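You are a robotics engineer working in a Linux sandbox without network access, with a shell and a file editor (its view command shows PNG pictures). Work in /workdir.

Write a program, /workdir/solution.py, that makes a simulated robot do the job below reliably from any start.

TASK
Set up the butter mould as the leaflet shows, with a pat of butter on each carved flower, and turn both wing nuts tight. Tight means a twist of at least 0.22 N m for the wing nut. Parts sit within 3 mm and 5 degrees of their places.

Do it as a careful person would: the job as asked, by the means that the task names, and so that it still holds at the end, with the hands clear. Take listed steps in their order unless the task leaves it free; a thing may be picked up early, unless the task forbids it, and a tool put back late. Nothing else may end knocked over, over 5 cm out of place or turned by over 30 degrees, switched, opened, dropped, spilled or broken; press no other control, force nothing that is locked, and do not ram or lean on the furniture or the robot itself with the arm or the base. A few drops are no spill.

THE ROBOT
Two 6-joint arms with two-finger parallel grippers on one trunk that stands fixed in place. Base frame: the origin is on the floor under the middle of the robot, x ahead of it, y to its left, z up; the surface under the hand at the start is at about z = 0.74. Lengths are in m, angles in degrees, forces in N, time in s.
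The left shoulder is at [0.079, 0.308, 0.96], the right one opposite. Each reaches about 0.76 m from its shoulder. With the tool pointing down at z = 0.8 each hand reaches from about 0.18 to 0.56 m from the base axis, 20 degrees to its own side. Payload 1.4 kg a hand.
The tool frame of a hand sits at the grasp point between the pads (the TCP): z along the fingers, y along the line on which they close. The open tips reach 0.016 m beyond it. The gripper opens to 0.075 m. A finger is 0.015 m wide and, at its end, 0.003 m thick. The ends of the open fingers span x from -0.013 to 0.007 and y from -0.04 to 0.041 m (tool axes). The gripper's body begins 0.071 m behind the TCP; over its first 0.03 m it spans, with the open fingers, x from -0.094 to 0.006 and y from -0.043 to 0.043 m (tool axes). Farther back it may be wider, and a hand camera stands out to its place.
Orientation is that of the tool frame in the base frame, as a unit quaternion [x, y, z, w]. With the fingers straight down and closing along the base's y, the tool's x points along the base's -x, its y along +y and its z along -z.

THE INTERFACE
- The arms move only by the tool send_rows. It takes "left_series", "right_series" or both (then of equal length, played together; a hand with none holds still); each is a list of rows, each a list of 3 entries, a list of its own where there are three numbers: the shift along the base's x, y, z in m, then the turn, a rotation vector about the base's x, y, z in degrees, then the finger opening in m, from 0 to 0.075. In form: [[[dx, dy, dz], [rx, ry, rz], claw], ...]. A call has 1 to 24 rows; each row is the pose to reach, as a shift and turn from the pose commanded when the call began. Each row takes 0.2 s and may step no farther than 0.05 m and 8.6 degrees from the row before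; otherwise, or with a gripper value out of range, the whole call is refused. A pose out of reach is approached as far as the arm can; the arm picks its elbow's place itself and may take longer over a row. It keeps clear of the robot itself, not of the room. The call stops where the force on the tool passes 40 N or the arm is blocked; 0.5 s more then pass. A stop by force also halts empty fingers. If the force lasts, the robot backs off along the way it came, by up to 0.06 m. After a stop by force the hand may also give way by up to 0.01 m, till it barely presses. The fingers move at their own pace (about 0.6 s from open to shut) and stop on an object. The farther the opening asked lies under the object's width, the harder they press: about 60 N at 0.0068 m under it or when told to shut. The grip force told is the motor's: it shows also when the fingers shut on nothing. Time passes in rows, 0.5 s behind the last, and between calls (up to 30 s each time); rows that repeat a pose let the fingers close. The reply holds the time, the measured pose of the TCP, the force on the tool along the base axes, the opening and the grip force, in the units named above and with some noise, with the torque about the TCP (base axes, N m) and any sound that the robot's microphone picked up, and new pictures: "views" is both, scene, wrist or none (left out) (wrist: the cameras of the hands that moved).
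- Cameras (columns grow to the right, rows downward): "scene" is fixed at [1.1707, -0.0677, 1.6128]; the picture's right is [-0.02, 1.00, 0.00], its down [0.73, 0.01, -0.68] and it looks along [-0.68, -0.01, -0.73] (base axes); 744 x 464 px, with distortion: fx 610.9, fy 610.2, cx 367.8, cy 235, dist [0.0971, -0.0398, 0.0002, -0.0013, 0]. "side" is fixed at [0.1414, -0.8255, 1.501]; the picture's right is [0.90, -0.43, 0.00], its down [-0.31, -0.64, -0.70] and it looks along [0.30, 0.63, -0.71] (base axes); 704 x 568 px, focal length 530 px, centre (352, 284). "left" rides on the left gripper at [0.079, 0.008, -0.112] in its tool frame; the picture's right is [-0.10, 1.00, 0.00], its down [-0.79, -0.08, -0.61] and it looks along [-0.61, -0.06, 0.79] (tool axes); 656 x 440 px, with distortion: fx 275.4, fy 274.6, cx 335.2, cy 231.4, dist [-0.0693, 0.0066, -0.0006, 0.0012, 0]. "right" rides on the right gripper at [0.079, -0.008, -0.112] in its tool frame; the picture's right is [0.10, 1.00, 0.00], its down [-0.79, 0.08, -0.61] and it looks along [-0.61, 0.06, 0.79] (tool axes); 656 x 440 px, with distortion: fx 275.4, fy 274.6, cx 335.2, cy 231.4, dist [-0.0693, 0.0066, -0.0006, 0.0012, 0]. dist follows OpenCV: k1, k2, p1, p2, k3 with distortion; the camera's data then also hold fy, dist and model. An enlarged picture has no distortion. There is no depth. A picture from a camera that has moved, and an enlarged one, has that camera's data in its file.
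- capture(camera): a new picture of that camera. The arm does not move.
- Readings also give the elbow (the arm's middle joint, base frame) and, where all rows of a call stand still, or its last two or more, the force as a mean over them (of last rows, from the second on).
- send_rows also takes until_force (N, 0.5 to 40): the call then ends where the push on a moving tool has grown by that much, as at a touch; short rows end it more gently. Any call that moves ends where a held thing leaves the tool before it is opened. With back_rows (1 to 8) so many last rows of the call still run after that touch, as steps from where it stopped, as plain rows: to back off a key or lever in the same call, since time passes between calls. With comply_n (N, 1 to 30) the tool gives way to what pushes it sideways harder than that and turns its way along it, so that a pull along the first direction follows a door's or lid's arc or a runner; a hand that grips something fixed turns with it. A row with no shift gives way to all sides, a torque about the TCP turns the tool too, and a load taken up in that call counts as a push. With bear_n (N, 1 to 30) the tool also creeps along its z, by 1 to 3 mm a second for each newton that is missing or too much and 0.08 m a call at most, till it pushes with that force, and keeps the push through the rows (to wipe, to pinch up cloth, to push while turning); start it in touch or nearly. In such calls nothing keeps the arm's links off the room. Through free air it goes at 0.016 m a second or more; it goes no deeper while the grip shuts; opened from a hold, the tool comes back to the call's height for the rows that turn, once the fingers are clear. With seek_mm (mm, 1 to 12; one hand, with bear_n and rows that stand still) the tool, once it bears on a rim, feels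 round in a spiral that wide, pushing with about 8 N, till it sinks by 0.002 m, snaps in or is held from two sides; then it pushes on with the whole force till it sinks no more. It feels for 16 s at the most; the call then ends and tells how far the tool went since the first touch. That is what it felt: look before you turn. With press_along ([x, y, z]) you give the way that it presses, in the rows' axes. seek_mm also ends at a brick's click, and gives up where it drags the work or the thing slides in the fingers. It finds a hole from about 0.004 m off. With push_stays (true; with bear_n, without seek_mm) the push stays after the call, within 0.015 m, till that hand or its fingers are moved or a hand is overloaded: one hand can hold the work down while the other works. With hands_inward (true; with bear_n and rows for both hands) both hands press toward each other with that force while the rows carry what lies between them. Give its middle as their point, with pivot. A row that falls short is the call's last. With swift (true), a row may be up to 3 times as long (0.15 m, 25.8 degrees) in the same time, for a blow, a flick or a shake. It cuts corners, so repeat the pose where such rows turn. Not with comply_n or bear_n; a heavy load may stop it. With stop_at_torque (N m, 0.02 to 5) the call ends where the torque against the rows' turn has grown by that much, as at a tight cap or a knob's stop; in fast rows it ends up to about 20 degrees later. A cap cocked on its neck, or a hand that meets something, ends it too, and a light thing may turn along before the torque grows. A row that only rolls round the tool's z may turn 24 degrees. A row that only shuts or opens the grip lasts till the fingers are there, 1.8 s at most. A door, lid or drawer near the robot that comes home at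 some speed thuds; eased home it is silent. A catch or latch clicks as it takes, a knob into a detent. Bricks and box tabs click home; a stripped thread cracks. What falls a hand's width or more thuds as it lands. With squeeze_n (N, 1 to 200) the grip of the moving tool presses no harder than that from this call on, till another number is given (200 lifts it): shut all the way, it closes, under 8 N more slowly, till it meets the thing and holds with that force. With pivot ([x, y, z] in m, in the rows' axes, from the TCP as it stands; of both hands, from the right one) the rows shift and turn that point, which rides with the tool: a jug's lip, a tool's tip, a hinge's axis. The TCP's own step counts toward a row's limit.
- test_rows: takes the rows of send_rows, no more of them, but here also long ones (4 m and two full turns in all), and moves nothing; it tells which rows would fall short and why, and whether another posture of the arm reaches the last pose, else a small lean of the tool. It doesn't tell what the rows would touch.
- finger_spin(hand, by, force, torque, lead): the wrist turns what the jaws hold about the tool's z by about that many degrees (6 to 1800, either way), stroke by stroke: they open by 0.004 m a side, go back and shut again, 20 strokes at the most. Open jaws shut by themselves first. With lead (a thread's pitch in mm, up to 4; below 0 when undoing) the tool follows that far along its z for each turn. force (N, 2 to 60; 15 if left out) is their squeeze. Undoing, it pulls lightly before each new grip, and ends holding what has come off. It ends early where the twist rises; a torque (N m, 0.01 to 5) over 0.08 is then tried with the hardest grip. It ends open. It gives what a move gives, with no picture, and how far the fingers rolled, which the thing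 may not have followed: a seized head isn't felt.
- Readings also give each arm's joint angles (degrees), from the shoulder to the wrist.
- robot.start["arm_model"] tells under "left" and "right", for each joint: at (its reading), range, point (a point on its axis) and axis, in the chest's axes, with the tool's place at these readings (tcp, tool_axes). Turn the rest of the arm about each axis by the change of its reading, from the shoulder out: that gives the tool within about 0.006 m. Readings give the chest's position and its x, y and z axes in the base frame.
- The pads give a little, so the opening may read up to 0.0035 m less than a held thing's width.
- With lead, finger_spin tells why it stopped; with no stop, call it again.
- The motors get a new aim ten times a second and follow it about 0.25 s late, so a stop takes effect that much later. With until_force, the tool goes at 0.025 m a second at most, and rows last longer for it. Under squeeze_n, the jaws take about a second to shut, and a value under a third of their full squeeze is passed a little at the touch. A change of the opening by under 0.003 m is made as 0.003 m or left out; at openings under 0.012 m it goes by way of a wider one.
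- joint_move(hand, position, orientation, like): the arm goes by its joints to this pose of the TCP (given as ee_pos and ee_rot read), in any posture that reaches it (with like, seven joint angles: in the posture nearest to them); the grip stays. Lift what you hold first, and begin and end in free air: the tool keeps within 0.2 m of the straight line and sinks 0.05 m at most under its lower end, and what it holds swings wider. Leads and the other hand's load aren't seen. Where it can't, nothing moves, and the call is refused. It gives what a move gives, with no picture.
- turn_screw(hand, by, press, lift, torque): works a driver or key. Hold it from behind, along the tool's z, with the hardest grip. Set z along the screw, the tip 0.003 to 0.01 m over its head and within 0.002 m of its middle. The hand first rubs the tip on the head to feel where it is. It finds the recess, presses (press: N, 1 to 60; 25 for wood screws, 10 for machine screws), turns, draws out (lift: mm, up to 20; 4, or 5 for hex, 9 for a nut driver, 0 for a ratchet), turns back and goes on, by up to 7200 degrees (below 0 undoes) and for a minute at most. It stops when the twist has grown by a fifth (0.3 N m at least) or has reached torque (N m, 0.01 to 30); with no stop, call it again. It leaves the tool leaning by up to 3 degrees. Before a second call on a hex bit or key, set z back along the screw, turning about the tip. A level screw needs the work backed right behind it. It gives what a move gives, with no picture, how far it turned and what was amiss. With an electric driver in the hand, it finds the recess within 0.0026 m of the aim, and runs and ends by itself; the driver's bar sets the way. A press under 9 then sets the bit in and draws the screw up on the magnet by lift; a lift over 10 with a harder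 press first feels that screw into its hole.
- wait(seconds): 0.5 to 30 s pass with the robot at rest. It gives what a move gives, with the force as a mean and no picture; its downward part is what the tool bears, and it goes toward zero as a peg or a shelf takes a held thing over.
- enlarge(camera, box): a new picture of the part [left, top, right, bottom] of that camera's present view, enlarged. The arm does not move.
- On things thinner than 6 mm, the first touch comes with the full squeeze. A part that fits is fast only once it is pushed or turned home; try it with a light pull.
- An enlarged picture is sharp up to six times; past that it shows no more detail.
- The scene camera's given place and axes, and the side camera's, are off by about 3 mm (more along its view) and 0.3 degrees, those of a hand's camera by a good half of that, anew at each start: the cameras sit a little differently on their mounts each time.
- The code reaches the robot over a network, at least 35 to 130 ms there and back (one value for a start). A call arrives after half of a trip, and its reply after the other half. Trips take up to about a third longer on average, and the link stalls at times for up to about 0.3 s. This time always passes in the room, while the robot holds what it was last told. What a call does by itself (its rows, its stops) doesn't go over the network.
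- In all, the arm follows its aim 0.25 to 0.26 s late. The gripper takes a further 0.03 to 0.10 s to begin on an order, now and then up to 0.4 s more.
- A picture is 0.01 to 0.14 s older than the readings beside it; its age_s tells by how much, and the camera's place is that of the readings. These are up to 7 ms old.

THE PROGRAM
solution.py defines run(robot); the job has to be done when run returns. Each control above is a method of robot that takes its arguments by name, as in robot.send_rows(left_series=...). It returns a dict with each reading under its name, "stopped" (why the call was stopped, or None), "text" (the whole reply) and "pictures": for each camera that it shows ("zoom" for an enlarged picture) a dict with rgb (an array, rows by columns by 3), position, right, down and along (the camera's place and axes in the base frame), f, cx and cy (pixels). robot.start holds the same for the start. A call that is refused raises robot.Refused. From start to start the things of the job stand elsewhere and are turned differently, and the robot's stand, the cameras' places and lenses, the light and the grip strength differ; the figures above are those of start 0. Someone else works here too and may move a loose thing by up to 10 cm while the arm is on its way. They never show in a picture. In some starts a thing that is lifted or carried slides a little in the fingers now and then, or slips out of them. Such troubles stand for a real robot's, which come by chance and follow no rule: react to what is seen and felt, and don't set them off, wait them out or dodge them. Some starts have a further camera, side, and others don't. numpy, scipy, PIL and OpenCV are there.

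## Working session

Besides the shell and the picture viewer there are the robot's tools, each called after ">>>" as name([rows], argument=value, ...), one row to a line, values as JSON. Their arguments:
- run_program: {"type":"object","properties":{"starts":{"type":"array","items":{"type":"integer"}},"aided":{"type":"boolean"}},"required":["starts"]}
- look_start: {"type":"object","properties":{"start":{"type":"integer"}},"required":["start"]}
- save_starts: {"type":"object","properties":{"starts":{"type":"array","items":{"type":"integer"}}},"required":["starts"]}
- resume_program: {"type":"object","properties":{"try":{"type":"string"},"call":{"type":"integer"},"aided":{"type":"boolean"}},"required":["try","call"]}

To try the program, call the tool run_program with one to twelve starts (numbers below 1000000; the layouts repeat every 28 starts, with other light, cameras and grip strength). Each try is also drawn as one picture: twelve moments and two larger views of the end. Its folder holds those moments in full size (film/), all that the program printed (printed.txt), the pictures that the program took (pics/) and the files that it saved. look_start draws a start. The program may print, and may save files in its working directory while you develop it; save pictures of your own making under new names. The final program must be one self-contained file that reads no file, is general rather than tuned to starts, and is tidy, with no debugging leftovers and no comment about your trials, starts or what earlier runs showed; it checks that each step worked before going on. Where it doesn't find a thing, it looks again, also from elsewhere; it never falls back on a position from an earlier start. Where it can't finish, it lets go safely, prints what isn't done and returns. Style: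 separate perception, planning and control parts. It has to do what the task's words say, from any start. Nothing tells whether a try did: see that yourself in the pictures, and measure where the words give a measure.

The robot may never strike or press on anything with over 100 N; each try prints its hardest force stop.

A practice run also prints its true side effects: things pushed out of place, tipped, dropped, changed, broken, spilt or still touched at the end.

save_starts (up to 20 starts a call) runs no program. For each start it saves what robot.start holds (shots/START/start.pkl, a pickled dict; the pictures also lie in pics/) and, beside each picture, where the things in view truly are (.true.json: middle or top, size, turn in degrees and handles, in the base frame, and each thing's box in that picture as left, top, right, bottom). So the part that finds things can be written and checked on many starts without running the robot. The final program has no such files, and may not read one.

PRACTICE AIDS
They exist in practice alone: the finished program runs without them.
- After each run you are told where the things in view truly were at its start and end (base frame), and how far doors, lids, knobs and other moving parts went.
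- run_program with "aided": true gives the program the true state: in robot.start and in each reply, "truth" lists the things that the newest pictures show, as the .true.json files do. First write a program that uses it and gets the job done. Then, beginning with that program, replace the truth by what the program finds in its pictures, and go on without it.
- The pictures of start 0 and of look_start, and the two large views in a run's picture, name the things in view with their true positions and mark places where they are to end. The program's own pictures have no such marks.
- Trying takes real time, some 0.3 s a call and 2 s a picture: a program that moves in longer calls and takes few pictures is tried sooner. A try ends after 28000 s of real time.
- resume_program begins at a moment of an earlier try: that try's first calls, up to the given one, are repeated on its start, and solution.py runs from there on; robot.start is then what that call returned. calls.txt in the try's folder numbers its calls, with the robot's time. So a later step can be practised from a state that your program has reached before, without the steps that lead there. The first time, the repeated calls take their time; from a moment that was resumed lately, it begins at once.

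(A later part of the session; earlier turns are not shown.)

```bash
cd /workdir && cat src/planning.py
```

```text
from finding import *

# ---------------------------------------------------------------- planning

OPEN, STUD = 0.075, 0.118
SMALL_PARTS = ("carved plate", "pressing block", "press bar", "wing nut")
WING_TIP = 16.4 * MM
STRAIN = 42 * MM  # Nearer than this to full stretch, the hand is far from where it is read.
NUT_RESTS = [(LYING, 1.0)] + [(pose(rot_x(a * DEG), UP * 9 * MM * math.sin(a * DEG)), a / 40) for a in (0, 12, 26)]
HOME = (0.25, 0.46, 0.98, 29, 0)
HIGH_LOOKOUTS = [(0.25, 0.21, 0.98, -18, 0), (0.42, 0.14, 1.03, -15, 18), (0.42, 0.44, 1.03, 10, 18), HOME]
LOW_LOOKOUTS = [(0.22, 0.3, 0.93, 0, -12), (0.27, 0.05, 0.93, -45, -8), (0.48, 0.02, 0.95, -30, 22), (0.52, 0.28, 0.95, 0, 22),
                (0.42, 0.52, 0.95, 35, 15)]
RAKE_HOLD, RAKE_SLOPE, DROOP = np.array([-115, 0, 7]) * MM, 38 * DEG, 30 * DEG
PAD = np.array([-1, 0, 9]) * MM
TIP = np.array([(6.5, 16.4), (-7.5, 16.4), (-13, 8), (-17, 3)]) * MM


def raised(m, height):
    return moved(m, UP * height)


def between(a, b, part):
    d, turn = pose_gap(a, b)
    return moved(a, d * part, turn * part)


def box_dots(xs, ys, zs, spacing):
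    grid = np.stack(np.meshgrid(*(np.linspace(a, b, int((b - a) / spacing) + 2) for a, b in (xs, ys, zs))), -1).reshape(-1, 3)
    return grid[((grid == grid.min(0)) | (grid == grid.max(0))).any(1)]


class HandCloud:
    """Points on the gripper and its camera, in the tool frame."""

    def __init__(self):
        back = np.insert(np.vstack([TIP / MM, FINGER_BACK[5:]]), 1, 0, axis=1)
        thick = np.interp(-back[:, 2], -FINGER_FRONT[:, 2], FINGER_FRONT[:, 1])
        lines = (back, back + np.outer(thick, [0, 1, 0]), FINGER_FRONT, FINGER_FRONT * [1, 0, 1])
        finger = np.vstack([dots(line, 4)[dots(line, 4)[:, 2] > -4] for line in lines] + [dots(line, 10) for line in lines])
        camera = apply(pose(rot_y(-37.6 * DEG), (79, 0, -112)), box_dots((-11, 11), (-20, 20), (-22, 0), 12))
        body = np.vstack([box_dots((-94, 7), (-50, 50), (-105, -58), 15), box_dots((-74, -14), (-30, 30), (-190, -105), 22),
                          camera, dots([(-14, 0, -120), (74, 0, -120)], 12)])
        self.points = np.vstack([finger * [1, -1, 1], finger, body]) * MM
        self.side = np.outer(np.repeat([-0.5, 0.5, 0], [len(finger), len(finger), len(body)]), [0, 1, 0])
        self.tip = self.points[:, 2] > -5 * MM
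        self.body = body * MM
        self.hull = self.at(OPEN)[ConvexHull(self.at(OPEN)).vertices]

    def at(self, opening):
        return self.points + self.side * np.asarray(opening)[..., None, None]


CLOUD = HandCloud()


def pinch(x, y, low, heading, lean):
    """The tool pose with the pads over (x, y) and the lowest point of the fingers at the height `low`."""
    rot = tool_rot(heading, lean)
    pad = rot @ PAD
    return pose(rot, (x - pad[0], y - pad[1], low + (TIP @ [math.sin(lean), math.cos(lean)]).max()))


class Grasps:
    """The ways to hold a kind of part: tool poses in its frame, widths, costs, and for a nut how it must rest.
    Only the `seating` ones serve to build it in. The fingers go into the notches of a board that lies flat in `notched`
    ones, and `rough` ones leave the part some way to shift."""

    def __init__(self, kind, seating, fetching=(), notched=(), rough=()):
        def spares_part(tool):
            body = apply(tool, CLOUD.body) - UP * SHAPES[kind].size[2] / 2
            return (np.abs(body) - SHAPES[kind].size / 2).max(1).min() > 6 * MM

        rows = [(*row, group) for group, rows in enumerate((seating, fetching, notched, rough)) for row in rows
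                if spares_part(row[0])]
        self.tools, self.widths, self.costs, self.rests, group = (np.array(column) for column in zip(*rows))
        self.kind, self.rough, self.seating = kind, group == 3, np.where(group == 0, 0, np.inf)
        self.openings = np.minimum(self.widths + np.array([17, 17, 6, 30])[group] * MM, OPEN)
        self.need_level = (self.rests == 1) & ~self.rough & ((LYING @ self.tools)[:, 2, 0] < -0.4)

    def costs_at(self, places, handled=True):
        """A lying nut that has been handled rolls onto a wing, whose tip a leaning hand would miss."""
        suited = (self.rests == rest_of(self.kind, places)[:, None]) | (self.kind != "wing nut")
        return np.where(suited, self.costs + 6 * handled * self.need_level, np.inf)


def flat_grasps(low, sides, leans=range(-30, 51, 10), askew=(0,)):
    """Grasps on a pair of faces. Each side is a heading (degrees), a width and places along the faces (mm), with costs."""
    return [(pinch(*rot_z(heading * DEG)[:2, 0] * along * MM, low * MM, (heading + off) * DEG, lean * DEG), width * MM,
             cost + ((lean - 8) / 38) ** 2, 0)
            for first, width, places in sides for heading in (first, first + 180)
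            for along, cost in places for lean in leans for off in askew]


def knob_grasps(low, leans):
    return flat_grasps(low, [(heading, 20.4, [(0, 0.2 * (heading % 90 > 0))]) for heading in range(0, 180, 15)], leans)


def nut_grasps():
    """By the boss when it stands, else by the tips of the wings, or roughly along its axis when it lies."""
    def by_boss(*leans):
        return [(pinch(0, 0, 2.5 * MM, heading * DEG, lean * DEG), 18 * MM, abs(lean) / 60, 0)
                for heading in (0, 180) for lean in leans]

    by_tips = [(inv(rest) @ pinch(*apply(rest, UP * WING_TIP)[:2], 0, heading * DEG, lean * DEG), 46 * MM, 0.4 * (lean == -30), i)
               for i, rest in ((1, LYING), (2, NODDING)) for heading in (-90, 90) for lean in (-30, -20, -10, 0, 15, 30, 40, 48)]
    by_ends = [(inv(LYING) @ pinch(0, -11 * MM, 0, heading * DEG, lean * DEG), 20 * MM, 1.5 + abs(lean - 5) / 60, 1)
               for heading in (0, 180) for lean in (-25, -12, 0, 20, 35, 47)]
    return dict(seating=by_boss(0), fetching=by_tips + by_boss(-20, 20, 40), rough=by_ends)


def board_grasps(kind, low, along_top, across, notched):
    """By its faces when it stands. When it lies flat: across it, or between two notches to stand it up.
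    Places on the flat board are (x, z) in its frame, in mm."""
    def lying(width, places, headings, leans):
        return [(inv(RESTS[kind][1]) @ pinch(x * MM, -z * MM, 1.5 * MM, heading * DEG, lean * DEG), width, abs(lean - 8) / 40, 0)
                for x, z in places for heading in headings for lean in leans]

    height, (width, places, heading, leans) = SHAPES[kind].size[2], notched
    return dict(seating=flat_grasps(low, [(0, 10, along_top)]), notched=lying(width * MM, places, [heading], leans),
                fetching=lying(height, [(x, height / 2 / MM) for x in across], (0, 180), range(-30, 51, 16)))


def plate_grasps():
    """The last ones serve to turn over a plate that lies face down."""
    face_down = shift(0, 0, 12 * MM) @ pose(UPSIDE_DOWN)
    by_end = flat_grasps(1.5, [(0, 46, [(-22, 1.2)])], (-30, -10, 10, 30, 42, 52))
    return dict(seating=flat_grasps(1.5, [(0, 46, [(0, 0), (-12, 0.3), (-20, 1.2)]), (90, 66, [(0, 0.8), (-11, 1.4)])],
                                    (*range(-30, 41, 10), 47)),
                rough=flat_grasps(2, [(0, 46, [(-24, 1.2)]), (90, 66, [(-15, 1.6)])], (15, 22, 28, 34, 41, 48, 55))
                + flat_grasps(2, [(0, 46, [(-19, 1.6)])], (15, 25, 33, 41, 48, 55), (-20, 20)),
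                fetching=[(face_down @ tool, *rest) for tool, *rest in by_end])


def stance(thing):
    """The pose of a part that its grasps refer to."""
    if thing.kind != "wing nut":
        return thing.pose
    return pose(between(at_rest(thing.kind, thing.pose), thing.pose, 0.15)[:3, :3], thing.pose[:3, 3])


BAR_MIDDLE = [(0, 28, [(0, 0), (25, 0.3), (-25, 0.5)])]
GRASPS = {kind: Grasps(kind, **groups) for kind, groups in {
    "carved plate": plate_grasps(),
    "butter pat": dict(seating=flat_grasps(17, [(0, 44, [(0, 0)]), (90, 64, [(0, 1.2)])]),
                       fetching=flat_grasps(12, [(0, 44, [(-15, 1)]), (90, 64, [(-8, 2)])], (35, 45, 55))),
    "pressing block": dict(seating=knob_grasps(13, range(-30, 51, 10)) + knob_grasps(16, [58])),
    "long side": board_grasps("long side", 35, [(-19, 0.1), (21, 0), (-36, 0.6), (38, 0.4)], (-20, 20),
                              (67.1, [(-39, 47), (39, 47)], 90, (44, 52))),
    "cross board": board_grasps("cross board", 33, [(-2, 0), (-7, 0.3)], (0,), (47, [(0, 11)], -90, (53,))),
    "press bar": dict(seating=flat_grasps(2, BAR_MIDDLE, range(-30, 31, 10)),
                      fetching=flat_grasps(2, BAR_MIDDLE, (40, 50))
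                      + flat_grasps(2, [(0, 28, [(RAKE_HOLD[0] / MM, 3)])], (20, 30, 40, 47, 53))),
    "wing nut": nut_grasps()}.items()}


class Relief:
    """How high everything stands on each cell, grown sideways by 2, 6 and 16 mm."""

    def __init__(self, floor, bodies):
        self.floor, self.heights = floor, np.maximum(Floor.heights_of(bodies), floor.heights)
        self.grown = np.stack([cv2.dilate(self.heights, cv2.getStructuringElement(cv2.MORPH_ELLIPSE, (k, k)))
                               for k in (3, 7, 17)])

    def above(self, pts, level):
        return pts[..., 2] - self.grown[(level, *Floor.cells(pts))]

    def crowding(self, tools, openings):
        """Cost of having the hand at these poses: infinite where it would touch, raised where it comes close."""
        pts = CLOUD.at(openings) @ tools[:, :3, :3].transpose(0, 2, 1) + tools[:, None, :3, 3]
        level, margin = np.where(CLOUD.tip, 0, 1), np.where(CLOUD.tip, -0.5 * MM, 3 * MM)
        touches = (self.above(pts, level) < margin).any(1)
        return np.where(touches, np.inf, 0.6 * (self.above(pts, level + 1) < margin).any(1))

    def room(self, reserved=()):
        """Each cell's distance from the nearest one on which nothing may be put."""
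        free = (self.floor.usable & (self.heights < TABLE + 3 * MM)).astype(np.uint8)
        for pts in reserved:
            Floor.paint(free, pts, 0)
        return cv2.distanceTransform(free, cv2.DIST_L2, 5) * Floor.CELL


def squeeze_cost(value, least, easy):
    return np.where(value < least, np.inf, 2 * np.clip((easy - value) / (easy - least), 0, None) ** 2)


def reach_cost(hand, tools):
    """How hard these tool poses are for the arm: infinite out of reach or with the hand in the table."""
    q, spare = hand.kin.solve(tools)
    q = q - hand.error[Hand.OFFSET]
    room = np.minimum(q - hand.kin.low, hand.kin.high - q)[..., [0, 1, 3, 4, 5]].min(-1)
    room = np.minimum(room, hand.kin.high[2] - q[..., 2] - 15 * DEG)
    lowest = (tools[..., 2, :3] @ CLOUD.hull.T).min(-1) + tools[..., 2, 3]
    strain = (spare < STRAIN) * (11 - 4 * spare / STRAIN)
    cost = squeeze_cost(spare, -5 * MM, 70 * MM) + strain + squeeze_cost(room, 4 * DEG, 22 * DEG)
    return np.where(lowest > TABLE - 1 * MM, cost, np.inf)


def footprint(shape, where, margin=0.0):
    half = shape.size[:2] / 2 + margin
    return apply(where, box_dots((-half[0], half[0]), (-half[1], half[1]), (0, 0), 0.012))


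def mirrored(hand, x, y, z, heading, lean):
    """A tool pose that is given for the left hand, on this hand's side."""
    side = np.sign(hand.kin.foot[1])
    return pose(tool_rot(side * heading * DEG, lean * DEG), (x, side * y, z))


class Move:
    """One pick and place. `tool` is the grasp in the part's frame; `goal` is None for a place on the table."""

    def __init__(self, cost, thing, hand, grasp, place, goal):
        self.cost, self.thing, self.hand, self.place, self.goal, self.tries = cost, thing, hand, place, goal, 0
        self.tool, self.width, self.opening, self.rough = grasp
        self.rakes, self.droop = None, 0

    def spare(self):
        """How far short of full stretch the arm is at the grasp."""
        return self.hand.kin.solve(self.thing.pose @ self.tool)[1]


class Planner:
    REGRASP = 2.5

    def __init__(self, world):
        self.world, self.floor = world, Floor()
        self.hands = list(world.hands.values())
        self.reserved = []

    def relief(self, *without):
        return Relief(self.floor, [t for t in self.world.things if t not in without and not t.holder])

    def spots(self, thing, relief):
        """Resting poses on free table, and their costs."""
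        room = relief.room(self.reserved)
        grid = np.mgrid[0.2:0.6:0.02, -0.6:0.6:0.02].reshape(2, -1).T
        space = room[Floor.cells(grid)] - min(norm(thing.shape.size[:2]) / 2, 0.045)
        chosen = []
        for hand in self.hands:
            cost = squeeze_cost(space, 0.012, 0.06) + ((np.linalg.norm(grid - hand.kin.foot[:2], axis=1) - 0.33) / 0.2) ** 2
            for _ in range(14):
                best = np.argmin(cost)
                if cost[best] < np.inf:
                    chosen.append((grid[best], squeeze_cost(space[best], 0.012, 0.06)))
                    cost[np.linalg.norm(grid - grid[best], axis=1) < 0.045] = np.inf
        nut, upset = thing.kind == "wing nut", rest_of(thing.kind, thing.pose) > 0
        rests = NUT_RESTS if nut else [(rest, 0) for rest in RESTS[thing.kind][:None if upset else 1]]
        found = [(pose(rot_z(yaw * DEG), (*at, TABLE)) @ rest, cost + extra + norm(at - thing.pose[:2, 3]))
                 for at, cost in chosen for yaw in range(0, 360, 20) for rest, extra in rests]
        found = [row for row in found if nut or room[Floor.cells(apply(row[0], thing.shape.rim))].min() > 0.015]
        return np.array([p for p, _ in found]).reshape(-1, 4, 4), np.array([c for _, c in found])

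    def route(self, thing, goals, hands, aside=False, later=None, without=None, as_rake=False):
        """The first move of the cheapest way to a goal in one of these hands, by way of the table if need be or if
        `aside`. `later` is the relief from which the part would be fetched if it is not to be built in yet."""
        grasps, relief = GRASPS[thing.kind], self.relief(thing, without)
        stopover = self.REGRASP * (3 if thing.kind in ("long side", "cross board", "butter pat") else 1)

        def reach(places, lift):
            tools = places[:, None] @ grasps.tools
            return np.array([np.maximum(reach_cost(hand, tools), reach_cost(hand, tools + shift(0, 0, lift) - np.eye(4)))
                             for hand in self.hands])

        def crowding(among, place, openings=grasps.openings):
            return among.crowding(place @ grasps.tools, openings)

        start = raised(stance(thing), 2 * MM) if is_perched(thing.kind, thing.pose) else at_rest(thing.kind, thing.pose)
        start = max(start, thing.pose, key=lambda m: m[2, 3]) if thing.kind != "wing nut" else start
        places, count = np.array(goals), len(goals)
        here = reach(start[None], 0.03) + grasps.costs_at(start[None], thing.handled)
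        for hand, tool in thing.tried_grasps:
            here[self.hands.index(hand), 0] += 1.5 * np.exp(-np.abs(grasps.tools - tool)[:, :3, :3].max((1, 2)) / 0.2)
        now, then = (here + crowding(among, start) for among in (relief, later or relief))
        putting = reach(places, 0.04) + (np.where(np.abs(grasps.tools[:, 0, 3]) > 0.1, 0, np.inf) if as_rake else grasps.seating)
        putting += 0 if later else [crowding(relief, p, grasps.widths + 6 * MM) for p in places]
        putting[[hand not in hands for hand in self.hands]] = np.inf
        picking, rests = np.full_like(putting, np.inf), places
        if aside or (then + putting).min() > stopover:
            spots, spot_costs = self.spots(thing, relief)
            places, rests = np.vstack([places, spots]), np.array([*places, *(at_rest(thing.kind, m) for m in spots)])
            putting = np.hstack([putting, reach(spots, 0.03)])
            picking = np.hstack([picking, reach(rests[count:], 0.03) + grasps.costs_at(rests[count:])
                                 + spot_costs[:, None] + stopover])
        checked, final = set(range(count)), np.arange(len(places)) < count
        here = np.where(final[:, None], np.inf if aside else then, now)
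        while True:
            onward = [np.where(final, 0.0, np.inf)]
            for _ in range(3):
                held = (putting + onward[-1][:, None]).min(1, keepdims=True)
                onward.append(np.where(final, 0.0, (picking + held).min((0, 2))))
            total = here + putting + onward[3][:, None]
            if total.min() == np.inf:
                return None
            h, p, g = np.unravel_index(np.argmin(total), total.shape)
            second = np.argmin((picking[:, p:p + 1] + putting).min((0, 2)) + onward[2])
            if p < count or {p, second} <= checked:
                grasp = grasps.tools[g], grasps.widths[g], grasps.openings[g], grasps.rough[g]
                return Move(total.min(), thing, self.hands[h], grasp, places[p], p if p < count else None)
            for spot in {p, second} - checked:
                putting[:, spot] += crowding(relief, places[spot])
                picking[:, spot] += np.maximum(*(crowding(among, rests[spot]) for among in (relief, later or relief)))
                checked.add(spot)

    def aside(self, hand):
        """The move that puts what the hand holds on the table, as it is held."""
        thing, relief = hand.load, self.relief()
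        spots, costs = self.spots(thing, relief)
        tools = spots @ inv(thing.grip)
        costs = costs + np.minimum(reach_cost(hand, tools), 50)
        few = np.argsort(costs)[:60]
        best = few[np.argmin(costs[few] + np.minimum(relief.crowding(tools[few], np.full(len(few), OPEN)), 20))]
        grasp = inv(thing.grip), hand.width + 2 * MM, min(hand.width + 19 * MM, OPEN), False
        return Move(costs[best], thing, hand, grasp, spots[best], None)

    def rakes(self, thing, bar):
        """Poses from which the bar would droop down behind a far part, each with the pull that brings the part nearer;
        best first."""
        relief, outline = self.relief(thing), apply(thing.pose, thing.shape.rim)
        room, lasting = relief.room(), relief.room(self.reserved)
        outward, found = min((thing.centre - hand.kin.foot for hand in self.hands), key=norm), []
        level = outline[:, 2].max() - 9 * MM
        for swerve, length in itertools.product(range(-40, 41, 10), (0.07, 0.1, 0.13)):
            heading = math.atan2(*outward[1::-1]) + swerve * DEG
            ahead = rot_z(heading)[:, 0]
            behind = ((outline - thing.centre) @ ahead + (outline[:, 2] - level) / math.tan(RAKE_SLOPE)).max() + 0.012
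            tip = thing.centre + ahead * behind
            place = pose(rot_z(heading) @ rot_y(RAKE_SLOPE), (*tip[:2], level)) @ shift(-bar.shape.size[0] / 2, 0, 0)
            way = -np.linspace(0, length, 9)[:, None, None] * ahead
            gaps = room[Floor.cells(outline + way)].min(1)
            if gaps.min() >= min(gaps[0], 0.012) and relief.above(apply(place, bar.shape.rim) + way, 1).min() > 0:
                cost = squeeze_cost(lasting[Floor.cells(outline + way[-1])].min(), 0.012, 0.05) + (swerve / 30) ** 2
                cost += (wrap(heading - yaw_of(thing.pose), math.pi / 2) / 0.4) ** 2 + ((0.12 - length) / 0.05) ** 2
                found.append((cost, place @ about(RAKE_HOLD, rot_y(-DROOP)), -ahead * length))
        return [row[1:] for row in sorted(found, key=lambda row: row[0]) if row[0] < np.inf]

    def free_hands(self):
        return [hand for hand in self.hands if not hand.load]

    def vantages(self, point):
        """Hands and tool poses that look down on the point, from a few sides."""
        relief = self.relief()
        for distance, swerve in ((0.17, 0), (0.22, 35), (0.22, -35), (0.13, 0)):
            options = []
            for hand in self.free_hands():
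                heading = math.atan2(*(point - hand.kin.foot)[1::-1]) + swerve * DEG
                for lean in np.array([-10, 0, 15, 30, 45]) * DEG:
                    rot = tool_rot(heading, lean)
                    tool = pose(rot, [*point[:2], TABLE] - rot[:, 2] * distance + rot[:, 0] * 0.025)
                    cost = reach_cost(hand, tool) + relief.crowding(raised(tool, -0.03)[None], np.array([OPEN]))[0]
                    options.append((cost + abs(lean) + norm((point - hand.kin.foot)[:2]), hand, tool))
            cost, hand, tool = min(options, key=lambda row: row[0])
            if cost < np.inf:
                yield hand, tool

    def lookouts(self, rows):
        """Hands and tool poses for these views of the table, as far as there is room for them."""
        relief = self.relief()
        for hand in self.free_hands():
            for tool in (mirrored(hand, *row) for row in rows):
                if relief.crowding(raised(tool, -0.03)[None], np.array([OPEN]))[0] < np.inf:
                    yield hand, tool

    def path(self, hand, goal, opening):
        """Tool poses that lead to the goal: up, over what is in the way, and down."""
        relief, start = self.relief(), hand.tool
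        cloud = np.vstack([CLOUD.at(max(opening, hand.width))[::2]]
                          + [apply(t.grip, t.shape.rim) for t in self.world.things if t.holder is hand])
        best = (-np.inf, None)
        for tuck in (0.0, 0.12):
            for level in TABLE + np.array([0.025, 0.05, 0.08, 0.11, 0.14, 0.18]):
                ends = [raised(m, max(0.0, level - apply(m, cloud)[:, 2].min())) for m in (start, goal)]
                a, b = (hand.joints_for(m) for m in ends)
                middle = hand.true_tool((a + b) / 2)
                inward = unit((hand.kin.foot - middle[:3, 3]) * [1, 1, 0]) * tuck
                middle = moved(middle, inward + UP * max(0.0, level - apply(middle, cloud)[:, 2].min()))
                c = hand.joints_for(middle)
                steps = [np.linspace(p, q, int(np.abs(q - p).max() / (3 * DEG)) + 2) for p, q in ((a, c), (c, b))]
                gap = min(relief.above(apply(hand.true_tool(q), cloud), 2).min() for q in np.vstack(steps))
                if gap > best[0] + 2 * MM:
                    best = (gap, [ends[0], middle, ends[1]])
                if gap > 0.018:
                    return best[1]
        return best[1]

    def loose(self):
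        return [t for t in self.world.things if (t.kind in SMALL_PARTS or t.tried_grasps) and not t.base]

    def lying_on(self, base, where):
        """The loose parts that would be in the way of the base at this pose."""
        def gap(thing):
            pts = apply(inv(where) @ thing.pose, thing.shape.rim)
            return (np.abs(pts[:, :2]) - base.shape.size[:2] / 2).max(1).min()

        return [t for t in self.loose() if gap(t) < 0.025]

    def site(self, base):
        """Where the base is best worked on."""
        room = self.relief(base, *self.loose()).room()
        outline = footprint(base.shape, np.eye(4))
        best = (np.inf, base.pose)
        for yaw in np.arange(30, 151, 10) * DEG:
            for x, y in np.mgrid[0.29:0.5:0.015, -0.18:0.21:0.015].reshape(2, -1).T:
                cost = ((x - 0.35) / 0.055) ** 2 + ((y - 0.01) / 0.07) ** 2 + ((yaw - math.pi / 2) / 0.4) ** 2
                if cost < best[0]:
                    where = pose(rot_z(yaw_of(base.pose) + wrap(yaw - yaw_of(base.pose), math.pi)), (x, y, TABLE))
                    cost += squeeze_cost(room[Floor.cells(apply(where, outline))].min(), 0.012, 0.05)
                    cost += sum({"wing nut": 0.1, "press bar": 1.5}.get(t.kind, 0.7) for t in self.lying_on(base, where))
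                    best = min(best, (cost, where), key=lambda row: row[0])
        return best[1]

    def carry_base(self, base, site):
        """For each hand its tool poses on a stud at both ends of the base's way, and how high the base must be lifted."""
        relief = self.relief(base)
        turns = [(heading * DEG, lean * DEG) for lean in range(0, 51, 16) for heading in range(-180, 180, 15)]
        upright = np.array([pinch(0, 0, 0.062, *turn) for turn in turns])
        headings, leans = np.array(turns).T
        options = []
        for where in (site, site @ pose(rot_z(math.pi))):
            turn = wrap(yaw_of(where) - yaw_of(base.pose))
            twist = wrap(headings - headings[:, None] - turn) ** 2 + np.where(leans == leans[:, None], 0, np.inf)
            for ways in ((-1, 1), (1, -1)):
                holds = []
                for hand, way in zip(self.hands, ways):
                    ends = [upright + shift(*apply(m, [way * STUD, 0, 0])) - np.eye(4) for m in (base.pose, where)]
                    costs = [reach_cost(hand, e) + relief.crowding(e, np.full(len(e), 0.045))
                             + wrap(headings - math.atan2(*(e[0, :3, 3] - hand.kin.foot)[1::-1])) ** 2 for e in ends]
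                    both = costs[0][:, None] + costs[1] + twist + (leans - 0.4) ** 2
                    holds.append([(both[i].min(), (ends[0][i], ends[1][both[i].argmin()])) for i in both.min(1).argsort()[:16]])
                options += [(turn ** 2 + a + b, dict(zip(self.hands, tools)), where)
                            for (a, b), tools in (zip(*pair) for pair in itertools.product(*holds))]
        best = (np.inf, None)
        for cost, tools, where in sorted(options, key=lambda row: row[0]):
            if cost < best[0]:
                gap = min(self.apart({hand: between(*ends, part) for hand, ends in tools.items()}) for part in (0, 0.5, 1))
                best = min(best, (cost + squeeze_cost(gap, 0.05, 0.1), tools, where), key=lambda row: row[0])
        if best[1] is None:
            return None
        swept = np.vstack([footprint(base.shape, between(base.pose, best[2], part)) for part in np.linspace(0, 1, 20)])
        highest = relief.grown[(1, *Floor.cells(swept))].max() - TABLE
        return best[1], best[2], highest + 0.015 if highest > 2 * MM else 0.0

    def apart(self, tools):
        """The gap between the two arms with their tools at these poses."""
        clouds = []
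        for hand, tool in tools.items():
            joints = hand.kin.frames(hand.joints_for(tool))[0]
            links = dots(joints[2:5], 0.03)
            clouds.append((np.vstack([apply(tool, CLOUD.at(OPEN)[::4]), links]), len(links)))
        (a, a_links), (b, b_links) = clouds
        gaps = np.linalg.norm(a[:, None] - b, axis=2)
        gaps[-a_links:] -= 0.04
        gaps[:, -b_links:] -= 0.04
        return gaps.min()
```

```bash
cd /workdir && cat src/job.py && cat src/harness.py
```

```text
from skills import *

# ---------------------------------------------------------------- the job

MOST_STEPS, MOST_TROUBLES = 110, 30


class Job:
    """Follows the leaflet, planning each piece of work afresh from what the model holds."""

    def __init__(self, worker):
        self.worker, self.world, self.planner = worker, worker.world, worker.planner
        self.steps, self.move = leaflet_steps(), None
        self.site, self.base_moves, self.prepared, self.corridors = None, 0, set(), {}

    @property
    def base(self):
        return self.worker.base

    def seats_for(self, kind):
        return [seat for step in self.steps for seat in step if seat.kind == kind and not seat.thing]

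    def route(self, thing, seats, where, **options):
        """The way of a part to one of these seats, with the base at `where`. A nut goes to the stud on its own side."""
        hands = list(self.world.hands.values())
        if thing.kind == "wing nut":
            seats = sorted(seats, key=lambda seat: (where @ seat.pose)[1, 3])
            nuts = sorted((t for t in self.world.of_kind("wing nut") if not t.base), key=lambda t: t.pose[1, 3])
            seats = [seats[min(nuts.index(thing), len(seats) - 1)]]
            hands = [self.world.hands["left" if (where @ seats[0].pose)[1, 3] > where[1, 3] else "right"]]
        goals = [(seat, local) for seat in seats for local in seat.poses()]
        move = self.planner.route(thing, [where @ raised(local, seat.drop) for seat, local in goals], hands, **options)
        if move and move.goal is not None:
            move.goal = goals[move.goal]
        return move

    def route_in_turn(self, thing, where, aside=False):
        """The way of a part to its seat, with all built in by then that the leaflet has before it."""
        order = [step[0].kind for step in self.steps]
        left = [t for t in self.world.things if t is not thing and t is not self.base
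                and (t.kind not in order or order.index(t.kind) >= order.index(thing.kind))]
        later = Relief(self.planner.floor, left + [Body(self.base.shape if thing.kind == order[0] else MOULD, where)])
        return self.route(thing, self.seats_for(thing.kind), where, aside=aside, later=later)

    def keep_clear(self, where):
        self.planner.reserved = [footprint(self.base.shape, where, 0.03)] + [
            corridor for thing, corridor in self.corridors.items() if not thing.base]

    def unblock(self, thing, seats):
        """The move that takes another part out of the way of the hand that is to fetch this one, or None."""
        others = sorted((t for t in self.planner.loose() if t is not thing), key=lambda t: norm(t.centre - thing.centre))
        for other in others[:4]:
            move = self.route(thing, seats, self.base.pose, without=other)
            if move:
                self.corridors[thing] = apply(stance(thing) @ move.tool, CLOUD.hull * 1.2)
                self.keep_clear(self.base.pose)
                return self.route_in_turn(other, self.base.pose, aside=True)
        return None

    def rake_for(self, thing):
        """The move with the bar that serves to draw a far part nearer, or None."""
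        bar = self.world.of_kind("press bar")[0]
        if thing.kind in SMALL_PARTS and thing is not bar and not bar.base and thing.rakes < 3:
            for place, pull in self.planner.rakes(thing, bar)[:12]:
                move = self.planner.route(bar, [place, place @ pose(rot_z(math.pi))], self.planner.hands, as_rake=True)
                if move and move.cost < 12:
                    move.rakes = None if move.goal is None else (thing, pull)
                    return move
        return None

    def carry(self, move):
        if move.spare() < (STRAIN if move.thing.tried_grasps else 0.03):
            move = self.rake_for(move.thing) or move
        self.move = move
        self.worker.note("move", move)
        self.worker.pick(self.worker.call_on(move.hand), move)
        self.worker.deliver(move)

    def prepare(self):
        """Clears the site, brings the base there, and moves the parts that could not be fetched once the mould stands.
        Returns whether there was something to do."""
        if self.site is None:
            self.site = self.planner.site(self.base)
        sited = norm(pose_gap(self.base.pose, self.site)[0]) < 0.02 and abs(
            wrap(yaw_of(self.base.pose) - yaw_of(self.site), math.pi)) < 10 * DEG or self.base_moves >= 3
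        where = self.base.pose if sited else self.site
        self.keep_clear(where)
        in_way = [] if sited else self.planner.lying_on(self.base, where)
        for thing in in_way + [t for t in self.planner.loose() if t not in self.prepared]:
            move = self.route_in_turn(thing, where, aside=thing in in_way)
            if move and move.goal:
                self.prepared.add(thing)
            elif move:
                self.carry(move)
                return True
        if not sited:
            self.base_moves, self.prepared = self.base_moves + 1, set()
            self.worker.move_base(self.site)
        return not sited

    def build(self, step):
        """Brings a part of this step nearer to its seat, or screws it down."""
        started = [seat for seat in step if seat.thing and not seat.done]
        if started:
            return self.worker.screw_down(started[0])
        seat = next(seat for seat in step if not seat.done)
        seats = self.seats_for(seat.kind) if seat.kind == "wing nut" else [seat]
        self.keep_clear(self.base.pose)
        parts = [t for t in self.world.of_kind(seat.kind) if not t.base]
        if seat.kind != "wing nut" and any(self.worker.settle_in(t, seat) for t in parts):
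            return None
        moves = [self.route(t, seats, self.base.pose) for t in parts]
        if not any(moves):
            moves = [self.unblock(t, seats) for t in parts]
        if not any(moves):
            raise Stuck("there is no way to fetch a " + seat.kind)
        self.carry(min(filter(None, moves), key=lambda move: move.cost))

    def advance(self):
        """Does the next piece of work. Returns False when there is none left."""
        step = next((step for step in self.steps if not all(seat.done for seat in step)), None)
        lost = [t for t in self.world.things if t.lost or t.strikes > 2]
        if step is None:
            return False
        if self.base is None:
            self.worker.survey()
        elif self.move and self.move.thing.holder and not self.base.lost:
            if self.move.tries > 1 and not self.move.droop:
                self.move = self.planner.aside(self.move.hand)
            self.worker.deliver(self.move)
        elif lost:
            lost[0].lost = True
            self.worker.find_again(lost[0])
        elif any(seat.thing for seat in self.steps[0]) or not self.prepare():
            self.build(step)
        return True

    def recover(self):
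        """Takes note of what has left the fingers, and gets the hands clear."""
        for hand, arm in self.worker.arms.items():
            if hand.has_lost_load():
                thing = hand.load
                self.world.put(thing, at_rest(thing.kind, thing.pose), spread(30, 30))
                thing.lost = True
        for arm in self.worker.arms.values():
            self.worker.withdraw(arm)

    def work(self):
        troubles, shaken = 0, False
        for _ in range(MOST_STEPS):
            try:
                if shaken:
                    self.recover()
                shaken = False
                if not self.advance():
                    return
            except (Trouble, self.worker.link.Refused) as trouble:
                print("Trouble:", trouble)
                troubles, shaken = troubles + 1, True
                if troubles > MOST_TROUBLES:
                    break
        raise Stuck("too many tries have failed")

    def finish(self):
        """Puts down what a hand still holds, takes the hands away, and tells what is left."""
        for _ in range(3):
            try:
                self.recover()
                if self.move and self.move.thing.holder:
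                    self.worker.deliver(self.move if self.move.droop else self.planner.aside(self.move.hand))
                self.worker.park()
                break
            except (Trouble, self.worker.link.Refused) as trouble:
                print("Trouble:", trouble)
        left = [seat.kind for step in self.steps for seat in step if not seat.done]
        print("Not done: " + ", ".join(left) if left else "The mould is set up and both wing nuts are tight.")


def run(robot):
    world = World(robot.start)
    job = Job(Worker(robot, world, Planner(world)))
    try:
        job.work()
    except Stuck as reason:
        print("Giving up:", reason)
    finally:
        job.finish()
import os
os.environ.setdefault("OPENBLAS_NUM_THREADS","1")
import pickle, time, os, json, sys
from job import *
import world as W
np.set_printoptions(precision=1,suppress=True,linewidth=170)
SH={{'base':'mould base','slate':'butter slate'}.get(k,k):v for k,v in SHAPES.items()}
def truth_pose(t):
    n=t['name']; c=np.array(t['centre'],float); R=rot_z(t['yaw']*DEG)
    if n=='wing nut' and t['tilt']>45:
        R=R@rot_x(math.pi/2); return pose(R,c-R[:,2]*.0115)
    c[2]=t['foot_top_z'][0]; return pose(R,c)
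class Link:
    def __init__(s,robot,n=0): s.robot=robot; s.n=n; s.start=robot.start; s.clock=0; s.Refused=robot.Refused; s.truth={}
    def __getattr__(s,k):
        if k.startswith('__') or k=='robot': raise AttributeError(k)
        f=getattr(s.robot,k)
        def call(**kw):
            s.n+=1; r=f(**kw); s.clock=r.get('clock') or s.clock
            if r.get('truth'): s.truth=r['truth']
            if REC: os.makedirs('rec',exist_ok=True); pickle.dump((k,kw,r),open('rec/%03d.pkl'%s.n,'wb'))
            if r['stopped']: print('  [%d] STOP'%s.n,r['stopped'])
            for line in r['text'].split('\n'):
                if not line.startswith(('stops so far','clock','left_','right_','chest','taken','left joints','right joints','truth')) and k!='enlarge': print('  [%d] >'%s.n,line[:300])
            return r
        return call
    def __getstate__(s): return {k:v for k,v in s.__dict__.items() if k not in('robot','Refused','start')}
def draw(view,bodies,hands=(),scale=2,crop=None,scene=None,spacing=3):
    im=cv2.resize(view.rgb,None,fx=scale,fy=scale,interpolation=cv2.INTER_CUBIC)
    for b in bodies:
        e=visible_edges(view,b,scene or bodies,hands,spacing)
        for p,r in zip(e['pixel'],e['rim']):
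            cv2.circle(im,tuple(np.round(((p+.5)*scale-.5)*16).astype(int).tolist()),9,(255,0,255) if r else (0,255,0),-1,cv2.LINE_AA,4)
    if crop: im=im[int(crop[1]*scale):int(crop[3]*scale),int(crop[0]*scale):int(crop[2]*scale)]
    return im
def zoom_box(view,pts,pad=8):
    px=view.project(pts)[0]; lo=np.maximum(px.min(0)-pad,0); hi=np.minimum(px.max(0)+pad,[view.width,view.height])
    return [int(lo[0]),int(lo[1]),int(hi[0]),int(hi[1])] if (hi-lo).min()>8 else None
def add_truth(w,things,cov=spread((1,1,.2),(.2,.2,1))):
    for t in things:
        if t['name'] in SH and t['name']!='leaflet': w.add(Thing(SH[t['name']],truth_pose(t)),cov)
    if not w.of_kind('board stand'):
        c=sorted(w.of_kind('cross board'),key=lambda t:t.pose[1,3])[-1]
        w.add(Thing(SH['board stand'],c.pose@pose(rot_z(-math.pi/2),[0,0,-.008])),cov)
    if not w.of_kind('slate'):
        a,b=w.of_kind('butter pat'); w.add(Thing(SH['butter slate'],pose(a.pose[:3,:3]@rot_z(math.pi/2),(a.pose[:3,3]+b.pose[:3,3])/2-UP*.008)),spread((3,3,.2),(.2,.2,2)))
    fl=Floor(); u=np.zeros(Floor.SIZE,np.uint8)
    lo=min(apply(t.pose,t.shape.corners)[:,0].min() for t in w.things); hi=max(apply(t.pose,t.shape.corners)[:,1].max() for t in w.things)
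    Floor.paint(u,[(x,y) for x in(lo-.02,.7) for y in(-.55,hi)],1); fl.usable=u>0
    return fl

def f1(v,k=1): return '['+' '.join('%.1f'%x for x in np.asarray(v)/k)+']'
def lean_of(T): return math.degrees(math.asin(np.clip(-T[2,0],-1,1)))
class DevWorker(Worker):
    def note(s,what,*a):
        n='[%d %.0fs]'%(s.link.n,s.link.clock)
        if what=='look':
            arm,things=a; bad=[t for t in s.world.things if t.seen[1]>10 and t.seen[0]<.6]
            if bad or VERB or any(t.seen[0]<.8 for t in things): print(n,'look',arm.name[0],' '.join('%s %.2f/%d'%(t.kind[:5],*t.seen) for t in things),'| bad:',[t.kind[:5] for t in s.world.things if t.seen[1]>10 and t.seen[0]<.6])
            im=draw(arm.view,[t for t in s.world.things if t.seen[1]],[b for h in s.world.hands.values() for b in h.bodies()],scene=s.world.things)
            os.makedirs('ov',exist_ok=True); cv2.imwrite('ov/%03d.jpg'%s.link.n,im[...,::-1],[1,85])
        elif what=='glance':
            view,things=a
            if VERB or any(t.seen[0]<.8 for t in things): print(n,'glance',' '.join('%s %.2f/%d'%(t.kind[:5],*t.seen) for t in things),'| bad:',[t.kind[:5] for t in s.world.things if t.seen[1]>10 and t.seen[0]<.6])
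            im=draw(view,[t for t in s.world.things if t.seen[1]],[b for h in s.world.hands.values() for b in h.bodies()],scene=s.world.things,spacing=5)
            os.makedirs('ov',exist_ok=True); cv2.imwrite('ov/%03d.jpg'%s.link.n,im[...,::-1],[1,85])
        elif what=='spot':
            view,t,x=a; print(n,'spot',t.kind,'was',f1(t.pose[:3,3],MM),x and ('q %.2f share %.2f'%(x.quality,x.share),f1(x.pose[:3,3],MM),round(yaw_of(x.pose)/DEG),round(math.acos(x.pose[2,2])/DEG)),[(u['centre'],u['yaw'],u['tilt']) for u in s.link.truth if u['name'] in SH and SH[u['name']].name==t.kind])
            os.makedirs('ov',exist_ok=True); cv2.imwrite('ov/%03d.jpg'%s.link.n,draw(view,[Body(x.looks.shape,x.pose)] if x else [])[...,::-1],[1,85])
        elif what=='grasp': d,r=pose_gap(a[1],a[0].hand.tool); print(n,'grasp miss',f1(d,MM),f1(r,DEG))
        elif what in('align','down','placed'):
            m=inv(a[1])@a[0].pose; print(n,what,f1(m[:3,3],MM),f1(log_rot(m[:3,:3]),DEG),*(('entry %.0f cmd %.0f F'%(a[2]/MM,a[3]/MM),f1(a[4]),'off',f1(a[5]/[MM,MM,DEG]),s.brief(a[0])) if what=='down' else ()))
            if what=='placed': s.show_truth(a[0])
        elif what=='move': m=a[0]; print(n,'=== move',m.thing.kind,m.hand.name,'cost %.1f lean %.0f w %.0f'%(m.cost,lean_of(m.place@m.tool),m.width/MM),f1(m.thing.pose[:3,3],MM),'->',f1(m.place[:3,3],MM),bool(m.goal),'rough'*int(m.rough))
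        elif what=='stroke':
            t=min((t for t in s.link.truth if t['name']=='wing nut'),key=lambda t:norm(t['centre']-a[0].centre),default=None)
            print(n,'stroke h%.1f w%.1f'%(a[2],a[3]),a[4],a[5],'yaw %.0f %.2f'%(yaw_of(a[0].pose)/DEG,a[0].seen[0]),t and (t['yaw'],round(t['foot_top_z'][0]/MM-740)))
        elif what=='base': print(n,'base',f1(a[0][:3,3],MM),'%.1f'%(yaw_of(a[0])/DEG),'site',f1(a[1][:3,3],MM),'%.1f'%(yaw_of(a[1])/DEG),a[2])
        else: print(n,what,*[round(x,2) if isinstance(x,float) else x for x in a])
    def brief(s,thing):
        tr=[t for t in s.link.truth if t['name'] in SH and SH[t['name']].name==thing.kind]
        if not tr: return ''
        t=min(tr,key=lambda t:norm(np.array(t['centre'])-thing.centre)); return 'T z%.0f t%s'%(t['foot_top_z'][0]/MM-740,t['tilt'])
    def show_truth(s,thing):
        tr=[t for t in s.link.truth if t['name'] in SH and SH[t['name']].name==thing.kind]
        if tr:
            t=min(tr,key=lambda t:norm(np.array(t['centre'])-thing.centre)); print('    truth',t['centre'],t['yaw'],t['tilt'],t['foot_top_z'],'est',f1(thing.centre,MM),'%.1f'%(yaw_of(thing.pose)/DEG))
def save(job):
    for a in job.worker.arms.values(): a.view=None
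    if job.worker.base: job.worker.finder.pictures=[]; job.worker.finder.sightings=[]; job.worker.finder.found={}
    os.makedirs('ck',exist_ok=True); pickle.dump(job,open('ck/%03d.pkl'%job.worker.link.n,'wb')); print('CK',job.worker.link.n,'%.0fs real %.0fs cpu'%(time.time()-T0,time.process_time()))
def load(path,robot=None):
    job=pickle.load(open(path,'rb')); l=job.worker.link
    if robot: l.robot=robot; l.start=robot.start; l.Refused=robot.Refused
    for t in job.world.things:
        t.shape=SHAPES[t.kind]
        for k,v in dict(tried_grasps=[],rakes=0,handled=False).items(): t.__dict__.setdefault(k,v)
    return job
T0=time.time()
VERB=False
REC=True

class DevJob(Job):
    def advance(s):
        try: return super().advance()
        except Trouble as e: print('[%d] TROUBLE'%s.worker.link.n,e); raise
        finally: save(s)
def drive(job):
    """Runs the job with the log in log.txt, and prints a short summary."""
    import contextlib, traceback
    with open('log.txt','w',buffering=1) as f, contextlib.redirect_stdout(f):
        try: job.work()
        except Stuck as e: print('STUCK',e)
        except Exception: print('CRASH',traceback.format_exc())
        job.finish()
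    L=open('log.txt').read().split('\n')
    print('calls',job.worker.link.n,'troubles',sum('TROUBLE' in l for l in L),[l for l in L if l.startswith(('STUCK','CRASH'))],L[-2][:150])
def dev_run(robot):
    link=Link(robot); w=World(robot.start); pickle.dump(robot.start,open('start.pkl','wb'))
    drive(DevJob(DevWorker(link,w,Planner(w))))
def resume(robot,path,steps=None):
    """Goes on from a checkpoint; the robot may have moved since."""
    job=load(path,robot); job.world.take_reading(robot.start) if 'left_ee_pos' in robot.start else None
    for a in job.worker.arms.values():
        if norm(pose_gap(a.aim,a.hand.reading)[0])>.012: a.aim=a.hand.reading.copy(); a.adrift=True
    if steps: import job as J; J.MOST_STEPS=steps; job.finish=lambda:None; job.__class__=ShortJob
    drive(job)
class ShortJob(DevJob):
    def __getstate__(s): return {k:v for k,v in s.__dict__.items() if k!='finish'}
```

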